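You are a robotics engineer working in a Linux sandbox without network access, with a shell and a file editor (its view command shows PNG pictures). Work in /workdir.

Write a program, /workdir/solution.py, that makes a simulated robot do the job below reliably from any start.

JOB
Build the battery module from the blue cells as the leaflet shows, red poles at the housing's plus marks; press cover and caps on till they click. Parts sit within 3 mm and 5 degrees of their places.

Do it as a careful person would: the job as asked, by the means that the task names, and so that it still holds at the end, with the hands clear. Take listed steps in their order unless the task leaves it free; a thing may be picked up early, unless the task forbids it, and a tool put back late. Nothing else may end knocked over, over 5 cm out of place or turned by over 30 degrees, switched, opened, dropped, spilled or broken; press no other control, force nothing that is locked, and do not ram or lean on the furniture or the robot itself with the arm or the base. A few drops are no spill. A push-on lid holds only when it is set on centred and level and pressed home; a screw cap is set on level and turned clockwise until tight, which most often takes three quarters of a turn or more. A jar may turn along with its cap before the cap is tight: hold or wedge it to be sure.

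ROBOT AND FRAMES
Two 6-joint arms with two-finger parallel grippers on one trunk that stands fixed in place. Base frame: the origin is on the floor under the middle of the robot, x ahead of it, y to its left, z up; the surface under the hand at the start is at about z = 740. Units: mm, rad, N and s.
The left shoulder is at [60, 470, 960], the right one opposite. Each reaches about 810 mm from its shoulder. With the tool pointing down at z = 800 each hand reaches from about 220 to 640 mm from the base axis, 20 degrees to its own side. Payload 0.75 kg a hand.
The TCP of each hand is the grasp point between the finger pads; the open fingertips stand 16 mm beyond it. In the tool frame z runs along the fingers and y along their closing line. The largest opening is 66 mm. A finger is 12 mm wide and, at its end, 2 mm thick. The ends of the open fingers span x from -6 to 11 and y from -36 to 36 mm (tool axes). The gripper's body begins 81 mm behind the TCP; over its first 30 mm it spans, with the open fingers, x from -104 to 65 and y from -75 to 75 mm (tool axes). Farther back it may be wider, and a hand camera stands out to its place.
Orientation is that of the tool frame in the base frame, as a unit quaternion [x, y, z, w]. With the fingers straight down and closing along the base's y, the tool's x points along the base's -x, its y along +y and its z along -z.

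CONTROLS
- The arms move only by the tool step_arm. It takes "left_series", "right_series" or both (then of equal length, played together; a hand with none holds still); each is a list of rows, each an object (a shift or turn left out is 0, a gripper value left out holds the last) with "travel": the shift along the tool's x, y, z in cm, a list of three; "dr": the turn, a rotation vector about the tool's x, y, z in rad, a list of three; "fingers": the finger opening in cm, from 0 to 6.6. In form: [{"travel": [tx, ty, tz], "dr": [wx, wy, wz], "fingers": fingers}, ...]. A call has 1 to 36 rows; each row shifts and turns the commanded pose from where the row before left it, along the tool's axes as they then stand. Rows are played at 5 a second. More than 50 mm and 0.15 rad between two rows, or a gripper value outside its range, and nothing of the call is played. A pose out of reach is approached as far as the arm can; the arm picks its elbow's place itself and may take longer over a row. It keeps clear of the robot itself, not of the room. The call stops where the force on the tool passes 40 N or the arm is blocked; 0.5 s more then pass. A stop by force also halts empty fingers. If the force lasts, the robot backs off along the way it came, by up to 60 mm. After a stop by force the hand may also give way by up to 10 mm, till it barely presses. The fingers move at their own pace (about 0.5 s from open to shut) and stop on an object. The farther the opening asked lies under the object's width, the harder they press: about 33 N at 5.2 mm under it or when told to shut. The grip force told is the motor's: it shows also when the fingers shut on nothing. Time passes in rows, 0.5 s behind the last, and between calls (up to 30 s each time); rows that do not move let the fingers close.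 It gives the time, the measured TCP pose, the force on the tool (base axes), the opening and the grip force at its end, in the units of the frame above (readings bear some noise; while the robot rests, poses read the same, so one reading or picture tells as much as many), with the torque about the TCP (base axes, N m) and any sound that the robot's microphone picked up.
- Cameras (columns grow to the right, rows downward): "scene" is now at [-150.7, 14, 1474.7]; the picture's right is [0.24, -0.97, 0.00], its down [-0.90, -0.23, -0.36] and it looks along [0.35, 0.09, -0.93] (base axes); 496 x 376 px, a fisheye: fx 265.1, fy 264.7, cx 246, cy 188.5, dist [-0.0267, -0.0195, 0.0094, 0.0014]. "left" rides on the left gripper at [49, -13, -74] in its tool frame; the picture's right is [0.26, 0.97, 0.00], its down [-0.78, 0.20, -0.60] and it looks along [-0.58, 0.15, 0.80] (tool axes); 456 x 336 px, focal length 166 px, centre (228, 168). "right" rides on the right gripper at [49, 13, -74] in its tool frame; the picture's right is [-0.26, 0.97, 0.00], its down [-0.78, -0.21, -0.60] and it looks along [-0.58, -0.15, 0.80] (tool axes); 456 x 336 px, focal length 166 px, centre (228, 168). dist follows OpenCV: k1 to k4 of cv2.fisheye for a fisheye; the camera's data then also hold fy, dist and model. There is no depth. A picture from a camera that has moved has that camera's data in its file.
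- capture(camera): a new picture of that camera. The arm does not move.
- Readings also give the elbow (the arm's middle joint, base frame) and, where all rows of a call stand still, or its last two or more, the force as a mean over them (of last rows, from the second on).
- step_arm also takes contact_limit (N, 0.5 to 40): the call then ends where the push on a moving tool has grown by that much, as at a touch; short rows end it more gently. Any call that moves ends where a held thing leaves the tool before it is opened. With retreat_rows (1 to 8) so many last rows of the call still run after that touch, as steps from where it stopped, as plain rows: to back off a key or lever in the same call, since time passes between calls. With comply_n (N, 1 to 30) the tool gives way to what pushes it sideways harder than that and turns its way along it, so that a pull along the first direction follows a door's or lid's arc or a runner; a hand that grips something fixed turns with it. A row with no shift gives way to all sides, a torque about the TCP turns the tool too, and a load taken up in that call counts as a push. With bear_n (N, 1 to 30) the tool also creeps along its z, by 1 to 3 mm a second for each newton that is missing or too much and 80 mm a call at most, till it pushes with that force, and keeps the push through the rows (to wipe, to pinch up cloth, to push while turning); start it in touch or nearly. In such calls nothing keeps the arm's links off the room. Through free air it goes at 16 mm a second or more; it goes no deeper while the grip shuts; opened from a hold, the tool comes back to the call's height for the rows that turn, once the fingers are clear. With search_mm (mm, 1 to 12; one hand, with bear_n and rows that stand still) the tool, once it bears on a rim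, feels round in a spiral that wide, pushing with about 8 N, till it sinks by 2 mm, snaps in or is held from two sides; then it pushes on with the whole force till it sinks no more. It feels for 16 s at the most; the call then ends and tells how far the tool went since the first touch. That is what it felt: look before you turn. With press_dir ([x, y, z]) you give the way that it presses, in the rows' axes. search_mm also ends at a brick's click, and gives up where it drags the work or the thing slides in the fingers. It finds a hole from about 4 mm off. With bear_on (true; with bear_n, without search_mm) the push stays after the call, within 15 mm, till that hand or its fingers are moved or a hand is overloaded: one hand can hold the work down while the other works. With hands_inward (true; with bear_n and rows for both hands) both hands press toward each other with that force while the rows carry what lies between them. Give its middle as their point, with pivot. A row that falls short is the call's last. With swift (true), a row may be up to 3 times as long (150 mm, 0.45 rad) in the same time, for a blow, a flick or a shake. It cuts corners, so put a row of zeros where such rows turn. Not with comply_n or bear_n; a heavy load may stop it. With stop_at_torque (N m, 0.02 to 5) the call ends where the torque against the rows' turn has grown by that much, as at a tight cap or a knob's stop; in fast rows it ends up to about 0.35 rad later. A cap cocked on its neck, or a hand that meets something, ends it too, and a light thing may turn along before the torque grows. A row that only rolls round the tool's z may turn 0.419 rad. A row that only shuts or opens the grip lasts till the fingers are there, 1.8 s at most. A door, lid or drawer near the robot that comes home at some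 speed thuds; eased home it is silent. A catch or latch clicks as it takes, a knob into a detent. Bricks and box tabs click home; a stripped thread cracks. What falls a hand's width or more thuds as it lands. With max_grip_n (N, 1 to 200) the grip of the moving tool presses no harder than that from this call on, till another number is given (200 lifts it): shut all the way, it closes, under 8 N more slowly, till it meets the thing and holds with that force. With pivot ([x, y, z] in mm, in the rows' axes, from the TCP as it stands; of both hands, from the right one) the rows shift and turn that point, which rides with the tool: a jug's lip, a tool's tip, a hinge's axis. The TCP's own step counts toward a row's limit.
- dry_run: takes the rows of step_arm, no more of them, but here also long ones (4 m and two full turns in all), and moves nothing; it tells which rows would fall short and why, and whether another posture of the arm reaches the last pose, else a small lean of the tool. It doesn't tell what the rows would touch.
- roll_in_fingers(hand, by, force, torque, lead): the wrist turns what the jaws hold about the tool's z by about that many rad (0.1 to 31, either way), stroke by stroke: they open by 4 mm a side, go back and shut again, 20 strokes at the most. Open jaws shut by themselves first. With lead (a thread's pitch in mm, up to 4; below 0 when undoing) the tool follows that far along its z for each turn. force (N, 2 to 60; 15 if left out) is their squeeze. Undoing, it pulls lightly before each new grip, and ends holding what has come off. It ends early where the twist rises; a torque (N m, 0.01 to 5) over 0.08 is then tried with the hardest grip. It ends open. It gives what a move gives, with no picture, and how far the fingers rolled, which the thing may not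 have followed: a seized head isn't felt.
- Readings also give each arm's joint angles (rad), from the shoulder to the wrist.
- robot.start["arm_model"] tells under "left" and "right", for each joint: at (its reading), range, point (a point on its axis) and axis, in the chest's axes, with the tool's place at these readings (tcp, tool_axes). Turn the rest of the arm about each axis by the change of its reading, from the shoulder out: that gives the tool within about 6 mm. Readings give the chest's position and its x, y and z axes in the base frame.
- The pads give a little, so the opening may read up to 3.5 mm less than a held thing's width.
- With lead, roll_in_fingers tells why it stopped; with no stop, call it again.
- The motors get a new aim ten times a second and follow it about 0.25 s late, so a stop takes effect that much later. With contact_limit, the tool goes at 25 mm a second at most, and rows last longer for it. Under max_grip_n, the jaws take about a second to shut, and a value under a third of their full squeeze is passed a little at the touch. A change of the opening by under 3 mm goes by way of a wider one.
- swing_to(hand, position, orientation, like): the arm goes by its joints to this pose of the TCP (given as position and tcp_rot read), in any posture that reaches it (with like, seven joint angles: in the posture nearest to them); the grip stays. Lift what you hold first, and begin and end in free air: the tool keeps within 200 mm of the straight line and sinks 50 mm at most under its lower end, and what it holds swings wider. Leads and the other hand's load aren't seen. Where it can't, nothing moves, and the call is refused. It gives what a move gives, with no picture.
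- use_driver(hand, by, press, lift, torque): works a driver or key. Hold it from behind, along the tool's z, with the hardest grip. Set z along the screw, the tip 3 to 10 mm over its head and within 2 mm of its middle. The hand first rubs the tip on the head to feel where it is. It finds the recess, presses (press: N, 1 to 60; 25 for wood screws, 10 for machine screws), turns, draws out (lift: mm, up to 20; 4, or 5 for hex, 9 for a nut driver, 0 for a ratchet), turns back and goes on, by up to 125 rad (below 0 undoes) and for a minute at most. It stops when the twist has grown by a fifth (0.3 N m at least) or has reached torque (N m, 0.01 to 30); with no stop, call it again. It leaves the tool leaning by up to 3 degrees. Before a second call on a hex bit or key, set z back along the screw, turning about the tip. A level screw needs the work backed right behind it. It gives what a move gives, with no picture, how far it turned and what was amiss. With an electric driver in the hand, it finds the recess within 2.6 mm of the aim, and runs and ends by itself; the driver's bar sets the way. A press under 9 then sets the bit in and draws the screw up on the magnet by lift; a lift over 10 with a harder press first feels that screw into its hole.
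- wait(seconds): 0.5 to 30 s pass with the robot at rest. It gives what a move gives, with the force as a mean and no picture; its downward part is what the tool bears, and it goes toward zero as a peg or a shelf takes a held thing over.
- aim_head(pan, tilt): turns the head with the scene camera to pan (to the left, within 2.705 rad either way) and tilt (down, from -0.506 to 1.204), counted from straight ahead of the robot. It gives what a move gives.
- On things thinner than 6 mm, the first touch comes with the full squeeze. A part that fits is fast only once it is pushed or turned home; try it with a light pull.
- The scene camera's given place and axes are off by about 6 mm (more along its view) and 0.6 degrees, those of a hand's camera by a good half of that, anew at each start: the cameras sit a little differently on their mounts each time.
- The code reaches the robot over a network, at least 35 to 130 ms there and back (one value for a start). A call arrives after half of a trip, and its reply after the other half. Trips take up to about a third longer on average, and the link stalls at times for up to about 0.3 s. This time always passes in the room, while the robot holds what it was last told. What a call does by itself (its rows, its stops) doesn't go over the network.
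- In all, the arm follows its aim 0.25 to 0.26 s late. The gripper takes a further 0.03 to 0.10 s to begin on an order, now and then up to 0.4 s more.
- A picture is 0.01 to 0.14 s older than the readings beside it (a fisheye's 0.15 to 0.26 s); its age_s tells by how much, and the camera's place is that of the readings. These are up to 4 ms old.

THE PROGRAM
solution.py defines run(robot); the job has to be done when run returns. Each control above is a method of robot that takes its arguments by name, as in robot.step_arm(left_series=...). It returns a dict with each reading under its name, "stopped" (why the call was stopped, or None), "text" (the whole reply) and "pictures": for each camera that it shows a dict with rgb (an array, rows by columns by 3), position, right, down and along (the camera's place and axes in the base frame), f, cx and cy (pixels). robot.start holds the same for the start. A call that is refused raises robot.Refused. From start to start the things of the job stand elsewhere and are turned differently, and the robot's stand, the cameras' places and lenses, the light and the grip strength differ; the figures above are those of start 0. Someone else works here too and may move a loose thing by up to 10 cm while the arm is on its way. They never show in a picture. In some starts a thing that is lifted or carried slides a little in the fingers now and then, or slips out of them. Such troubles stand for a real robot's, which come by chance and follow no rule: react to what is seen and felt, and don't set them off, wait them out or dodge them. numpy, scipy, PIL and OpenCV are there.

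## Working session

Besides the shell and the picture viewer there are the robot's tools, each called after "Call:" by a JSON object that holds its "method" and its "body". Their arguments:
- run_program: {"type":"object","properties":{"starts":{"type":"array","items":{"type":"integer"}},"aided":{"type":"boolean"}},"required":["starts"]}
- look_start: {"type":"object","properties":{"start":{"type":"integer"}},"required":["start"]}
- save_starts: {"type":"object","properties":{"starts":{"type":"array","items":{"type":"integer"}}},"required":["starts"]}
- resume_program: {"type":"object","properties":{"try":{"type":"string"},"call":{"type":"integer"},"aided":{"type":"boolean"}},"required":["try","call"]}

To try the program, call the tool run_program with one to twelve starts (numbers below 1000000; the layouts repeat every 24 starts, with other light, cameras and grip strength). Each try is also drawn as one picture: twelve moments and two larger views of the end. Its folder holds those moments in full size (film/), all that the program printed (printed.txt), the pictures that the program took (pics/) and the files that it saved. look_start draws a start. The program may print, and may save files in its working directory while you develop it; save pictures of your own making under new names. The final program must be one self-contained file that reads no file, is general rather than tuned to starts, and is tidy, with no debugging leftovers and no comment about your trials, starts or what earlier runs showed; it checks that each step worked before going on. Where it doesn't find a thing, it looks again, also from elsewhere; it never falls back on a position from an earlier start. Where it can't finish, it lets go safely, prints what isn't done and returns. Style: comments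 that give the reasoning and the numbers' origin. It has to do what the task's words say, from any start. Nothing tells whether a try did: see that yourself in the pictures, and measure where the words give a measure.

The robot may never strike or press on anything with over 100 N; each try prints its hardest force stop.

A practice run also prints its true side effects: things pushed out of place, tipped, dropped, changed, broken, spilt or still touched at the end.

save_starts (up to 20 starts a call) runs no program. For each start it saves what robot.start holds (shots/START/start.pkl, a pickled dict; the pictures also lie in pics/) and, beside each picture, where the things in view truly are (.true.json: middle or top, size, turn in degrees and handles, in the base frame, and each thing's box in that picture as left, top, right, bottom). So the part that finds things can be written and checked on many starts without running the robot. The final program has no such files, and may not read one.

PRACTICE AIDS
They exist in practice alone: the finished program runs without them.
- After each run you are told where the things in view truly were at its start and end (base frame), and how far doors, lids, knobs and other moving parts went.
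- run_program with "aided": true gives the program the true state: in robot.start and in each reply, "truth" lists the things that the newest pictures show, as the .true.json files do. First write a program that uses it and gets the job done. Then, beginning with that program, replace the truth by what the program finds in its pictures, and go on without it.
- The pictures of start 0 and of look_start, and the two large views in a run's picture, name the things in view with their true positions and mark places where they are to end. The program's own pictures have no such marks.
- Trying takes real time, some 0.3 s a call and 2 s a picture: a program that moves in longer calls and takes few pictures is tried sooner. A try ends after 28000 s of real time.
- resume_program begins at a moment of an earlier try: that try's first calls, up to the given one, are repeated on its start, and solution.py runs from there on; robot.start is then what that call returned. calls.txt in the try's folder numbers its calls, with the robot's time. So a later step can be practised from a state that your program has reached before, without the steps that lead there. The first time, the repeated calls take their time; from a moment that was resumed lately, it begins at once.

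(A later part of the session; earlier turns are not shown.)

View /tmp/a.png

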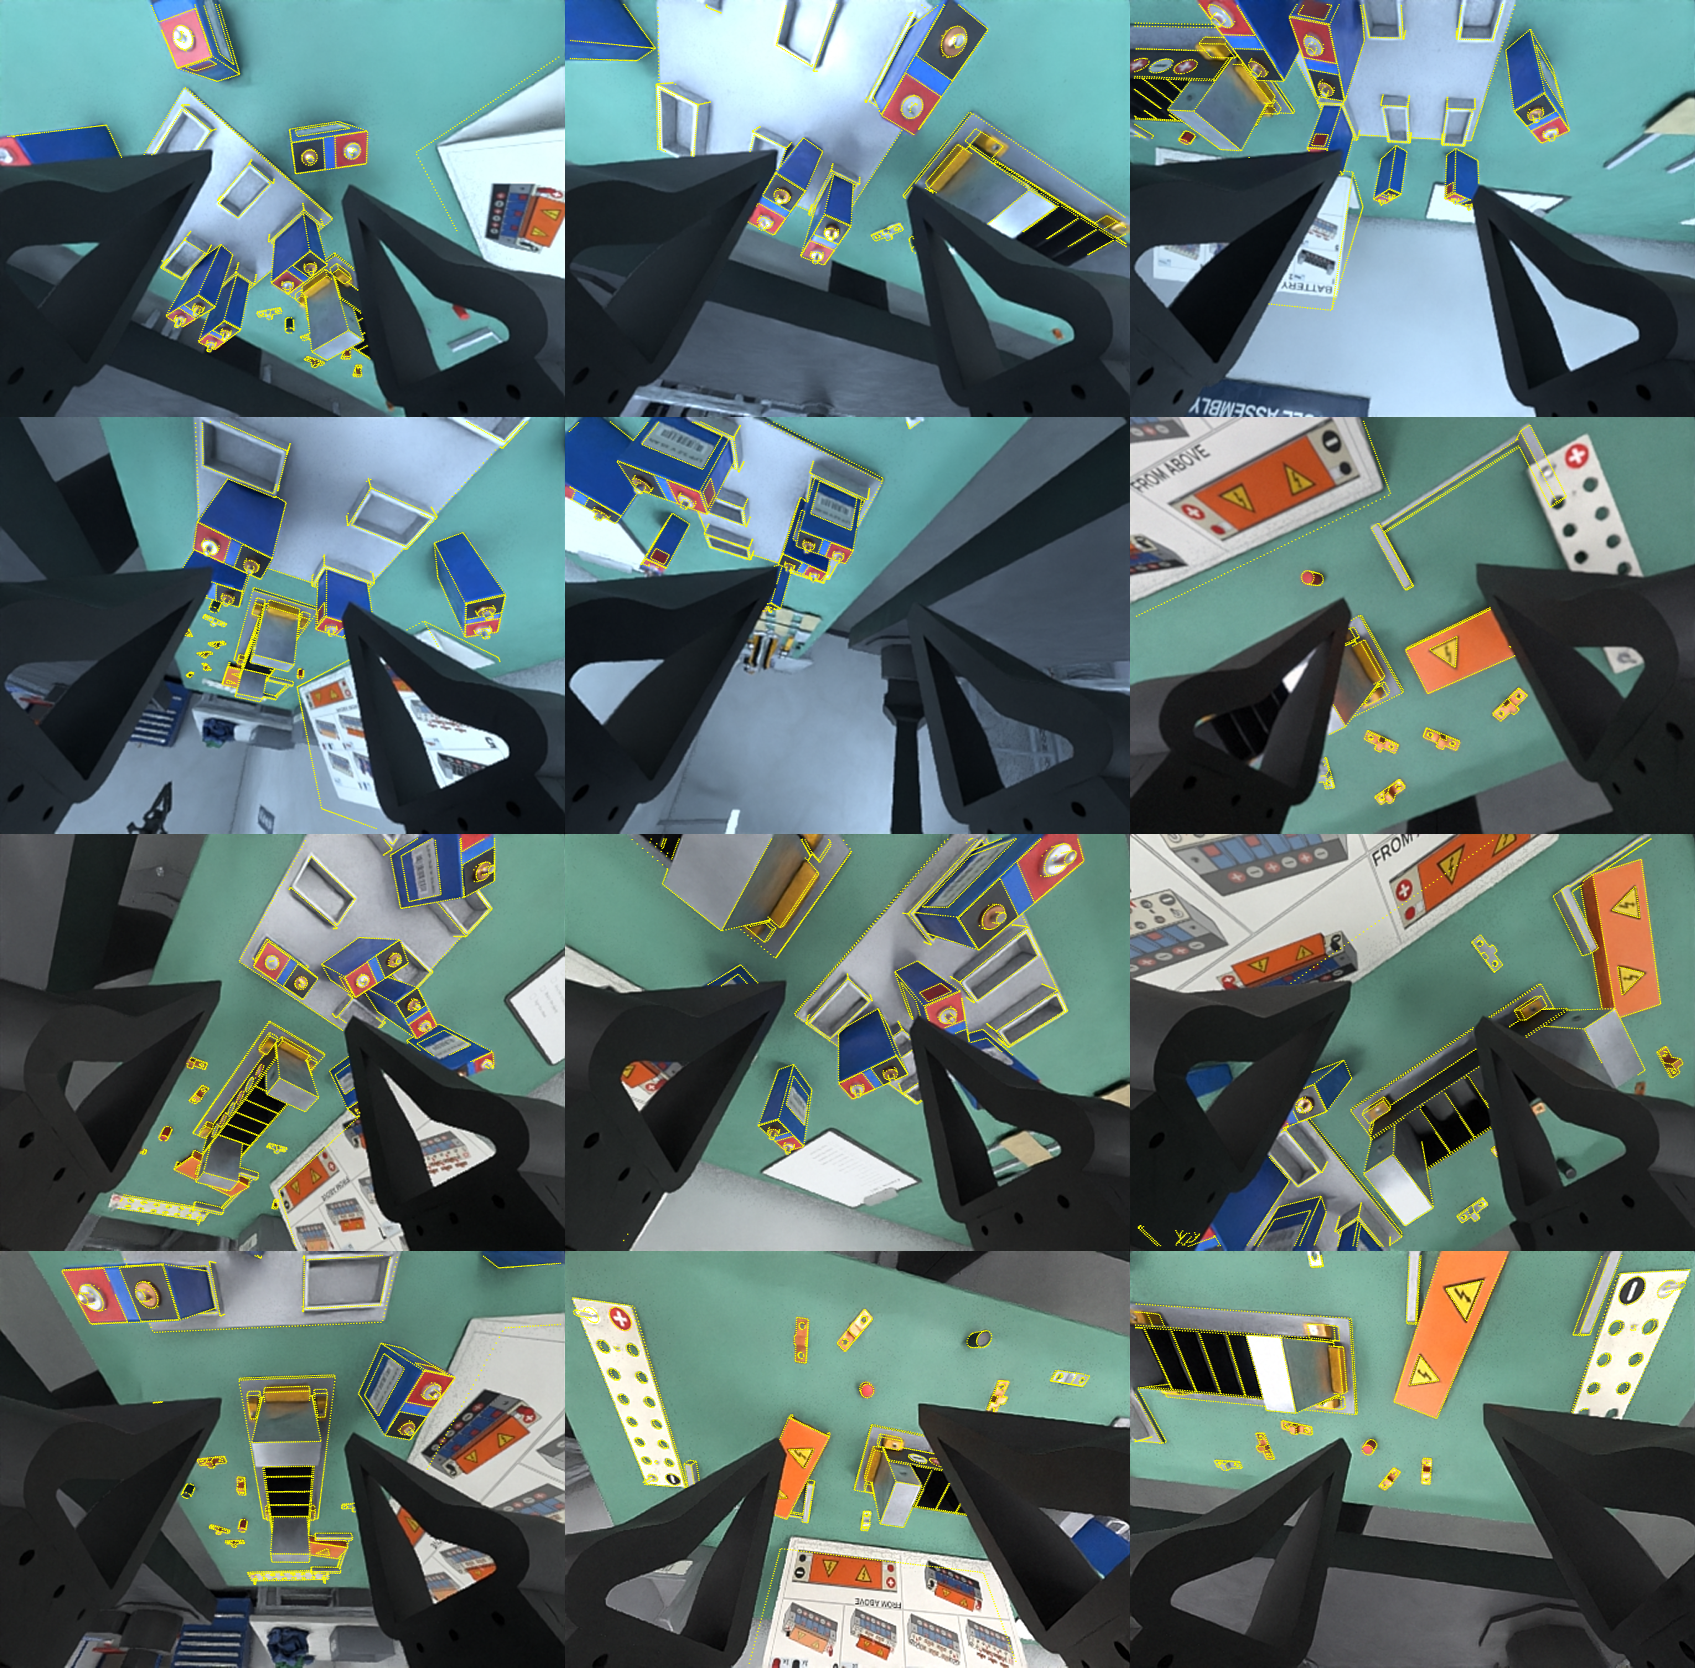

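```bash
cd /workdir; ls -la . dev runs | head -150
```

```text
.:
total 40
drwxr-xr-x  7 agent agent 4096 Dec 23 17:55 .
drwxr-xr-x 22 root  root  4096 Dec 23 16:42 ..
drwxr-xr-x  3 agent agent 4096 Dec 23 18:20 dev
-rw-r--r--  1 agent agent  496 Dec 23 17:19 lst.py
drwxr-xr-x  2 agent agent 4096 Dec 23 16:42 pics
drwxr-xr-x 39 agent agent 4096 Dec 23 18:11 runs
drwxr-xr-x 29 agent agent 4096 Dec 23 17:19 shots
-rw-r--r--  1 agent agent 1197 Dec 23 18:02 solution.py
drwxr-xr-x  3 agent agent 4096 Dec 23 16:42 start0

dev:
total 807940
drwxr-xr-x 3 agent agent      4096 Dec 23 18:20 .
drwxr-xr-x 7 agent agent      4096 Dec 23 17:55 ..
drwxr-xr-x 2 agent agent      4096 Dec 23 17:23 __pycache__
-rw-r--r-- 1 agent agent      1293 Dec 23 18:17 col1.py
-rw-r--r-- 1 agent agent       523 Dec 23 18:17 col2.py
-rw-r--r-- 1 agent agent      1223 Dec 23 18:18 col3.py
-rw-r--r-- 1 agent agent       994 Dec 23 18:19 col4.py
-rw-r--r-- 1 agent agent  27515178 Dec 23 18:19 colours.pkl
-rw-r--r-- 1 agent agent      2331 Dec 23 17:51 em.py
-rw-r--r-- 1 agent agent      2805 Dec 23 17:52 em2.py
-rw-r--r-- 1 agent agent      1421 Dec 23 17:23 ex.py
-rw-r--r-- 1 agent agent 112876720 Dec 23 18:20 f2.pkl
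-rw-r--r-- 1 agent agent 410808044 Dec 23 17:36 fit1.pkl
-rw-r--r-- 1 agent agent      2649 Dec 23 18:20 fit2.py
-rw-r--r-- 1 agent agent      3565 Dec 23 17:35 fitall.py
-rw-r--r-- 1 agent agent      4085 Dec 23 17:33 fitfinger.py
-rw-r--r-- 1 agent agent       928 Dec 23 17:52 fr.py
-rw-r--r-- 1 agent agent       507 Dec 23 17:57 fr2.py
-rw-r--r-- 1 agent agent       985 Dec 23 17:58 fr3.py
-rw-r--r-- 1 agent agent      3735 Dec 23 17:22 kin.py
-rw-r--r-- 1 agent agent      1061 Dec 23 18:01 lay.py
-rw-r--r-- 1 agent agent      6833 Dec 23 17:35 models0.py
-rw-r--r-- 1 agent agent       889 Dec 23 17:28 mont.py
-rw-r--r-- 1 agent agent      3384 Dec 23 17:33 mount.pkl
-rw-r--r-- 1 agent agent       574 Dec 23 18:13 ortho.py
-rw-r--r-- 1 agent agent  30635658 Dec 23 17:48 p2_1.pkl
-rw-r--r-- 1 agent agent  30641858 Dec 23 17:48 p2_14.pkl
-rw-r--r-- 1 agent agent  30641575 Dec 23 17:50 p2_29.pkl
-rw-r--r-- 1 agent agent  30642161 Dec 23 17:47 p2_4.pkl
-rw-r--r-- 1 agent agent  30641871 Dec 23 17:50 p2_5.pkl
-rw-r--r-- 1 agent agent  30638624 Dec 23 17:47 p2_8.pkl
-rw-r--r-- 1 agent agent     14791 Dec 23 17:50 p2a.txt
-rw-r--r-- 1 agent agent     15125 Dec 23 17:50 p2b.txt
-rw-r--r-- 1 agent agent       874 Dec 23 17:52 plot.py
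-rw-r--r-- 1 agent agent  92105834 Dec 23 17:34 prep.pkl
-rw-r--r-- 1 agent agent      1195 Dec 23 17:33 prep.py
-rw-r--r-- 1 agent agent      3961 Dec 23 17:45 prep2.py
-rw-r--r-- 1 agent agent      1278 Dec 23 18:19 rect.py
-rw-r--r-- 1 agent agent       545 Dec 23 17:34 show.py
-rw-r--r-- 1 agent agent       551 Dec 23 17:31 t1.py
-rw-r--r-- 1 agent agent       689 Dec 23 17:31 t2.py
-rw-r--r-- 1 agent agent       493 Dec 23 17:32 t3.py
-rw-r--r-- 1 agent agent      6770 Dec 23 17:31 vis0.py

runs:
total 156
drwxr-xr-x 39 agent agent 4096 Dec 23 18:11 .
drwxr-xr-x  7 agent agent 4096 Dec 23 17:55 ..
drwxr-xr-x  3 agent agent 4096 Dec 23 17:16 002_start1
drwxr-xr-x  4 agent agent 4096 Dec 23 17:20 004_start3
drwxr-xr-x  4 agent agent 4096 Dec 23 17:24 005_start11
drwxr-xr-x  4 agent agent 4096 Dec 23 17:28 006_start27
drwxr-xr-x  4 agent agent 4096 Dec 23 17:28 006_start3
drwxr-xr-x  4 agent agent 4096 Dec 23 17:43 007_start1
drwxr-xr-x  4 agent agent 4096 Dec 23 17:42 007_start14
drwxr-xr-x  4 agent agent 4096 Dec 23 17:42 007_start29
drwxr-xr-x  4 agent agent 4096 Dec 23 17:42 007_start4
drwxr-xr-x  4 agent agent 4096 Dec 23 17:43 007_start5
drwxr-xr-x  4 agent agent 4096 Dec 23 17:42 007_start8
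drwxr-xr-x  4 agent agent 4096 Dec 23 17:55 008_start4
drwxr-xr-x  4 agent agent 4096 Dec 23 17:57 009_start4
drwxr-xr-x  4 agent agent 4096 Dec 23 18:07 010_start48
drwxr-xr-x  4 agent agent 4096 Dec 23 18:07 010_start49
drwxr-xr-x  4 agent agent 4096 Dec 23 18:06 010_start50
drwxr-xr-x  4 agent agent 4096 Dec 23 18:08 010_start51
drwxr-xr-x  4 agent agent 4096 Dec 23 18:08 010_start52
drwxr-xr-x  4 agent agent 4096 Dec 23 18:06 010_start53
drwxr-xr-x  4 agent agent 4096 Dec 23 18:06 010_start54
drwxr-xr-x  4 agent agent 4096 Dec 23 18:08 010_start55
drwxr-xr-x  4 agent agent 4096 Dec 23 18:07 010_start56
drwxr-xr-x  4 agent agent 4096 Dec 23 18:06 010_start57
drwxr-xr-x  4 agent agent 4096 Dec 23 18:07 010_start58
drwxr-xr-x  4 agent agent 4096 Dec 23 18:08 010_start59
drwxr-xr-x  4 agent agent 4096 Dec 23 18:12 011_start60
drwxr-xr-x  4 agent agent 4096 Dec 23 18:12 011_start61
drwxr-xr-x  4 agent agent 4096 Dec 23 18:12 011_start62
drwxr-xr-x  4 agent agent 4096 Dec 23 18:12 011_start63
drwxr-xr-x  4 agent agent 4096 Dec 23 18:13 011_start64
drwxr-xr-x  4 agent agent 4096 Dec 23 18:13 011_start65
drwxr-xr-x  4 agent agent 4096 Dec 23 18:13 011_start66
drwxr-xr-x  4 agent agent 4096 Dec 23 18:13 011_start67
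drwxr-xr-x  4 agent agent 4096 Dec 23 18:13 011_start68
drwxr-xr-x  4 agent agent 4096 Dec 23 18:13 011_start69
drwxr-xr-x  4 agent agent 4096 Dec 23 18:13 011_start70
drwxr-xr-x  4 agent agent 4096 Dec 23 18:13 011_start71
```

```bash
cd /workdir/dev; cat kin.py vis0.py
```

```text
import numpy as np
from scipy.spatial.transform import Rotation as Rot
DOWN=np.array([[-1.,0,0],[0,1,0],[0,0,-1]])
Rx=lambda a:Rot.from_euler('x',a,degrees=True).as_matrix()
Ry=lambda a:Rot.from_euler('y',a,degrees=True).as_matrix()
Rz=lambda a:Rot.from_euler('z',a,degrees=True).as_matrix()
def pose(r,s):
    return np.array(r[s+'_position'],float), Rot.from_quat(r[s+'_tcp_rot']).as_matrix()
def rows(p0,R0,p1,R1,step=45,ang=0.14):
    rv=Rot.from_matrix(R0.T@R1).as_rotvec()
    n=int(max(1,np.ceil(np.linalg.norm(p1-p0)/step),np.ceil(np.linalg.norm(rv)/ang)))
    out=[];R=R0
    for i in range(n):
        out.append({'travel':[float(x) for x in R.T@(p1-p0)/n/10],'dr':[float(x) for x in rv/n]})
        R=R@Rot.from_rotvec(rv/n).as_matrix()
    return out
def fk_model(m,q,chest=np.array([0,0,960.])):
    R=np.eye(3);t=np.zeros(3)
    for i in range(7):
        a=np.array(m['axis'][i])
        if not a.any(): continue
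        a=a/np.linalg.norm(a);p=np.array(m['point'][i])
        Ri=Rot.from_rotvec(a*(q[i]-m['at'][i])).as_matrix()
        t=R@(p-Ri@p)+t;R=R@Ri
    return R@np.array(m['tcp'])+t+chest, R@np.array(m['tool_axes']).T
SH={'left':np.array([60.,470,960]),'right':np.array([60.,-470,960])}
SG={'left':-1.,'right':1.}
LIM=np.array([[-3.054,3.054],[-1.815,1.2217],[0.035,3.106],[-3.054,3.054],[-1.8326,2.199],[-3.054,3.054]])
def rz(a): c,s=np.cos(a),np.sin(a); return np.array([[c,-s,0],[s,c,0],[0,0,1.]])
def ry(a): c,s=np.cos(a),np.sin(a); return np.array([[c,0,s],[0,1.,0],[-s,0,c]])
def fk(side,q):
    g=SG[side]
    R=rz(g*q[0])@ry(q[1]); p=SH[side]+R@[59.5,0,300]
    R=R@ry(q[2]); p=p+R@[0,0,300]
    R=R@rz(g*q[3])@ry(q[4])@rz(g*q[5])
    return p+R@[0,0,199.75],R
def ik(side,p,R):
    g=SG[side]; w=p-R[:,2]*199.75-SH[side]
    a=np.arctan2(w[1],w[0]); r=np.hypot(w[0],w[1]); d=np.hypot(r,w[2])
    L1=np.hypot(59.5,300);L2=300;o=np.arctan2(59.5,300)
    c=(d*d-L1*L1-L2*L2)/(2*L1*L2)
    if abs(c)>1: return []
    e=np.arccos(c)
    q2=np.arctan2(r,w[2])-np.arctan2(L2*np.sin(e),L1+L2*np.cos(e))-o
    q3=e+o
    M=(rz(a)@ry(q2+q3)).T@R
    out=[]
    for sg in (1,-1):
        q5=sg*np.arccos(np.clip(M[2,2],-1,1))
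        q4=np.arctan2(sg*M[1,2],sg*M[0,2]); q6=np.arctan2(sg*M[2,1],-sg*M[2,0])
        q=np.array([g*a,q2,q3,g*q4,q5,g*q6])
        if (q>=LIM[:,0]).all() and (q<=LIM[:,1]).all(): out.append(q)
    return out
def q7(q): return [float(x) for x in (q[0],q[1],0,q[2],q[3],q[4],q[5])]
def q6(r,side): return np.array(r[side+'_joint angles'])[[0,1,3,4,5,6]]
CAM={'left':(np.array([49,-13,-74.]),np.array([[0.256,0.967,0],[-0.776,0.205,-0.597],[-0.577,0.153,0.802]]).T),
     'right':(np.array([49,13,-74.]),np.array([[-0.256,0.967,0],[-0.776,-0.205,-0.597],[-0.577,-0.153,0.802]]).T)}
def unproject(c,uv):
    uv=np.atleast_2d(uv).astype(float)
    x=(uv[:,0]-c['cx'])/c['f'];y=(uv[:,1]-c['cy'])/c.get('fy',c['f'])
    if c.get('model')=='fisheye':
        rd=np.hypot(x,y)+1e-12;t=rd.copy();k=c['dist']
        for _ in range(10): t=rd/(1+k[0]*t**2+k[1]*t**4+k[2]*t**6+k[3]*t**8)
        d=np.stack([np.sin(t)*x/rd,np.sin(t)*y/rd,np.cos(t)],1)
    else: d=np.stack([x,y,np.ones_like(x)],1)
    return d@np.array([c['right'],c['down'],c['along']])
def onplane(c,uv,z):
    d=unproject(c,uv);p=np.array(c['position'])
    return p+d*((z-p[2])/d[:,2:3])
def project(c,P):
    v=(np.atleast_2d(P)-c['position'])@np.array([c['right'],c['down'],c['along']]).T
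    if c.get('model')=='fisheye':
        r=np.hypot(v[:,0],v[:,1])+1e-12;t=np.arctan2(r,v[:,2]);k=c['dist']
        td=t*(1+k[0]*t**2+k[1]*t**4+k[2]*t**6+k[3]*t**8)
        return np.stack([c['cx']+c['f']*td*v[:,0]/r,c['cy']+c['fy']*td*v[:,1]/r],1)
    return np.stack([c['cx']+c['f']*v[:,0]/v[:,2],c['cy']+c['f']*v[:,1]/v[:,2]],1)
import numpy as np, cv2
from scipy.spatial import ConvexHull
from scipy.spatial.transform import Rotation as Rot
def frame(R=np.eye(3),p=(0,0,0)):
    T=np.eye(4);T[:3,:3]=R;T[:3,3]=p;return T
def inv(T): return frame(T[:3,:3].T,-T[:3,:3].T@T[:3,3])
def apply(T,P): return np.asarray(P)@T[:3,:3].T+T[:3,3]
def twist(v): return frame(Rot.from_rotvec(v[3:]).as_matrix(),v[:3])
def untwist(T): return np.r_[T[:3,3],Rot.from_matrix(T[:3,:3]).as_rotvec()]
(OTHER,MAT,BLUE,RED,BLACK,METAL,COPPER,CREAM,ORANGE,YELLOW,WHITE,FINGER,HOLE)=range(13)
PAINT=np.array([[90,90,90],[90,140,115],[30,70,160],[200,40,45],[30,30,30],[160,160,170],[190,100,50],[220,215,195],[235,110,50],[230,185,30],[210,210,210],[15,15,15],[0,0,0]])
def box(x,y,z): return np.array([(a,b,c) for a in x for b in y for c in z],float)
def disc(x,y,r,z,n=16,r2=None):
    a=np.arange(n)*2*np.pi/n
    k=2/(1+np.cos(np.pi/n))
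    return np.array([(x+k*rr*np.cos(t),y+k*rr*np.sin(t),c) for c,rr in zip(z,(r,r2 or r)) for t in a])
class Model:
    def __init__(s,solids):
        verts,edges,planes=[],[],[];n=0
        for pts,_ in solids:
            h=ConvexHull(pts)
            eq=h.equations
            for i,(tri,nb) in enumerate(zip(h.simplices,h.neighbors)):
                for k in range(3):
                    if nb[k]>i and eq[i,:3]@eq[nb[k],:3]<0.9995: edges.append(np.delete(tri,k)+n)
            planes.append(eq[np.unique(eq.round(4),axis=0,return_index=True)[1]])
            verts.append(pts);n+=len(pts)
        s.verts=np.vstack(verts);s.edges=np.array(edges)
        m=max(map(len,planes))
        s.planes=np.array([np.vstack([p]+[p[:1]]*(m-len(p))) for p in planes])
        s.centres=np.array([(v.min(0)+v.max(0))/2 for v in verts])
        s.radii=np.array([np.linalg.norm(v-c,axis=1).max() for v,c in zip(verts,s.centres)])
        s.paint=np.array([c for _,c in solids])
    def cast(s,o,d):
        N=len(d);c=s.centres-o
        b=d@c.T
        ray,sol=np.nonzero((b*b>(c*c).sum(1)-s.radii**2)&(b>-s.radii))
        T=np.full(N,np.inf);P=np.zeros(N,int);NN=np.zeros((N,3))
        if not len(ray): return T,P,NN
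        pl=s.planes[sol]
        den=np.einsum('npk,nk->np',pl[:,:,:3],d[ray]);den[np.abs(den)<1e-9]=1e-9
        t=-(s.planes[:,:,:3]@o+s.planes[:,:,3])[sol]/den
        tin=np.where(den<0,t,-np.inf);tout=np.where(den>0,t,np.inf)
        k=np.arange(len(ray));fi=tin.argmax(1);fo=tout.argmin(1)
        t0=tin[k,fi];t1=tout[k,fo];nr=pl[k,fi,:3]
        hit=(t0<t1)&(t0>0)
        void=hit&(s.paint[sol]==HOLE)
        if void.any():
            h0=np.full(N,np.inf);h1=np.zeros(N);hn=np.zeros((N,3))
            h0[ray[void]]=t0[void];h1[ray[void]]=t1[void];hn[ray[void]]=-pl[k,fo,:3][void]
            cut=(sol==0)&(t0>=h0[ray])&(t0<h1[ray])
            t0=np.where(cut,h1[ray],t0);nr[cut]=hn[ray[cut]]
            hit&=(t0<t1)&(s.paint[sol]!=HOLE)
        i=np.nonzero(hit)[0];i=i[np.argsort(-t0[i])]
        T[ray[i]]=t0[i];P[ray[i]]=s.paint[sol[i]];NN[ray[i]]=nr[i]
        return T,P,NN
class View:
    def __init__(s,pic):
        s.rgb=pic['rgb'];s.h,s.w=s.rgb.shape[:2]
        s.f=np.array([pic['f'],pic.get('fy',pic['f'])]);s.c=np.array([pic['cx'],pic['cy']])-0.5
        s.dist=pic.get('dist') if pic.get('model')=='fisheye' else None
        R=Rot.from_matrix(np.array([pic['right'],pic['down'],pic['along']]).T).as_matrix()
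        s.read=frame(R,pic['position']);s.pose=s.read.copy()
        s.img=np.sqrt(s.rgb.astype(np.float32)+6)*16
    def project(s,v):
        if s.dist is None: return v[...,:2]/np.maximum(v[...,2:],1)*s.f+s.c
        r=np.linalg.norm(v[...,:2],axis=-1,keepdims=True)+1e-9;t=np.arctan2(r,v[...,2:])
        return v[...,:2]/r*t*np.polyval(np.r_[s.dist[::-1],1],t*t)*s.f+s.c
    def rays(s,uv):
        x=(uv-s.c)/s.f
        if s.dist is None: d=np.concatenate([x,np.ones_like(x[...,:1])],-1)
        else:
            rd=np.linalg.norm(x,axis=-1,keepdims=True)+1e-9;t=rd
            for _ in range(6): t=rd/np.polyval(np.r_[s.dist[::-1],1],t*t)
            d=np.concatenate([x/rd*np.sin(t),np.cos(t)],-1)
        return d/np.linalg.norm(d,axis=-1,keepdims=True)
def cast(scene,d):
    """scene: list of (model, pose in camera)"""
    N=len(d);T=np.full(N,np.inf);P=np.zeros(N,int);NN=np.zeros((N,3));W=np.full(N,-1)
    for i,(m,X) in enumerate(scene):
        t,p,n=m.cast(inv(X)[:3,3],d@X[:3,:3])
        k=t<T
        T[k]=t[k];P[k]=p[k];NN[k]=n[k]@X[:3,:3].T;W[k]=i
    return T,P,NN,W
def edge_points(view,scene,i,step=3.,gap=1.8):
    m,X=scene[i]
    V=apply(X,m.verts);e=m.edges[(V[m.edges][:,:,2]>10).all(1)]
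    uv=view.project(V)
    n=np.clip(np.linalg.norm(uv[e[:,0]]-uv[e[:,1]],axis=1)/step,0,80)
    tot=np.floor(np.cumsum(n)+.5).astype(int);n=np.diff(np.r_[0,tot])
    k=np.repeat(np.arange(len(e)),n);fr=((np.arange(n.sum())-np.repeat(tot-n,n)+.5)/n[k])[:,None]
    e=e[k];A,B=V[e[:,0]],V[e[:,1]];Pc=A+fr*(B-A)
    uv=view.project(Pc);t=view.project(Pc+1e-3*(B-A))-uv;t/=np.linalg.norm(t,axis=1,keepdims=True)+1e-12
    nr=np.c_[-t[:,1],t[:,0]]
    ok=((uv>3)&(uv<[view.w-4,view.h-4])).all(1)
    ok[ok]=cast(scene,view.rays(uv[ok]))[0]>np.linalg.norm(Pc[ok],axis=1)-.3
    e,fr,Pc,uv,nr=e[ok],fr[ok],Pc[ok],uv[ok],nr[ok]
    off=np.array([-gap,-.3,.3,gap])
    T,P,NN,W=cast(scene,view.rays((uv+off[:,None,None]*nr).reshape(-1,2)))
    T,P,NN=T.reshape(4,-1),P.reshape(4,-1),NN.reshape(4,-1,3)
    crease=((NN[1]*NN[2]).sum(1)<.7)&((NN[0]*NN[1]).sum(1)>.9)&((NN[2]*NN[3]).sum(1)>.9)
    ok=(P[0]==P[1])&(P[2]==P[3])&((P[1]!=P[2])|crease)
    return dict(e=e[ok],fr=fr[ok],P=apply(inv(X),Pc[ok]),uv=uv[ok],n=nr[ok],a=P[1][ok],b=P[2][ok])
def measure(view,E,reach):
    s=np.arange(-reach-2,reach+2.1,.5)
    uv,nr=E['uv'],E['n'];tg=np.c_[nr[:,1],-nr[:,0]]
    G=(uv[:,None]+s[None,:,None]*nr[:,None]).astype(np.float32)
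    prof=sum(cv2.remap(view.img,G+(k*tg[:,None]).astype(np.float32),None,cv2.INTER_LINEAR,borderMode=cv2.BORDER_REPLICATE) for k in(-1,0,1))/3
    g=np.linalg.norm(prof[:,3:]-prof[:,:-3],axis=2);sg=(s[3:]+s[:-3])/2
    peak=(g[:,1:-1]>=g[:,2:])&(g[:,1:-1]>g[:,:-2])
    sc=np.where(peak,np.sqrt(g[:,1:-1]),0)*np.exp(-.5*(sg[1:-1]/reach)**2)
    j=sc.argmax(1)+1;k=np.arange(len(j))
    a,b,c=g[k,j-1],g[k,j],g[k,j+1]
    off=sg[j]+.25*(a-c)/np.minimum(a-2*b+c,-1e-6)
    return np.clip(off,-reach-2,reach+2),np.where(sc.max(1)>0,np.clip((b-6)/25,0,1),0)
def overlay(view,scene,idx=None,k=3,crop=None):
    im=cv2.resize(view.rgb,None,fx=k,fy=k,interpolation=cv2.INTER_CUBIC)
    for i in (range(len(scene)) if idx is None else idx):
        E=edge_points(view,scene,i,step=1.5,gap=.31)
        for u in E['uv']: cv2.circle(im,tuple(np.round(((u+.5)*k-.5)*4).astype(int)),2,(255,255,0),-1,cv2.LINE_AA,2)
    if crop is not None: im=im[crop[1]*k:crop[3]*k,crop[0]*k:crop[2]*k]
    return im
```

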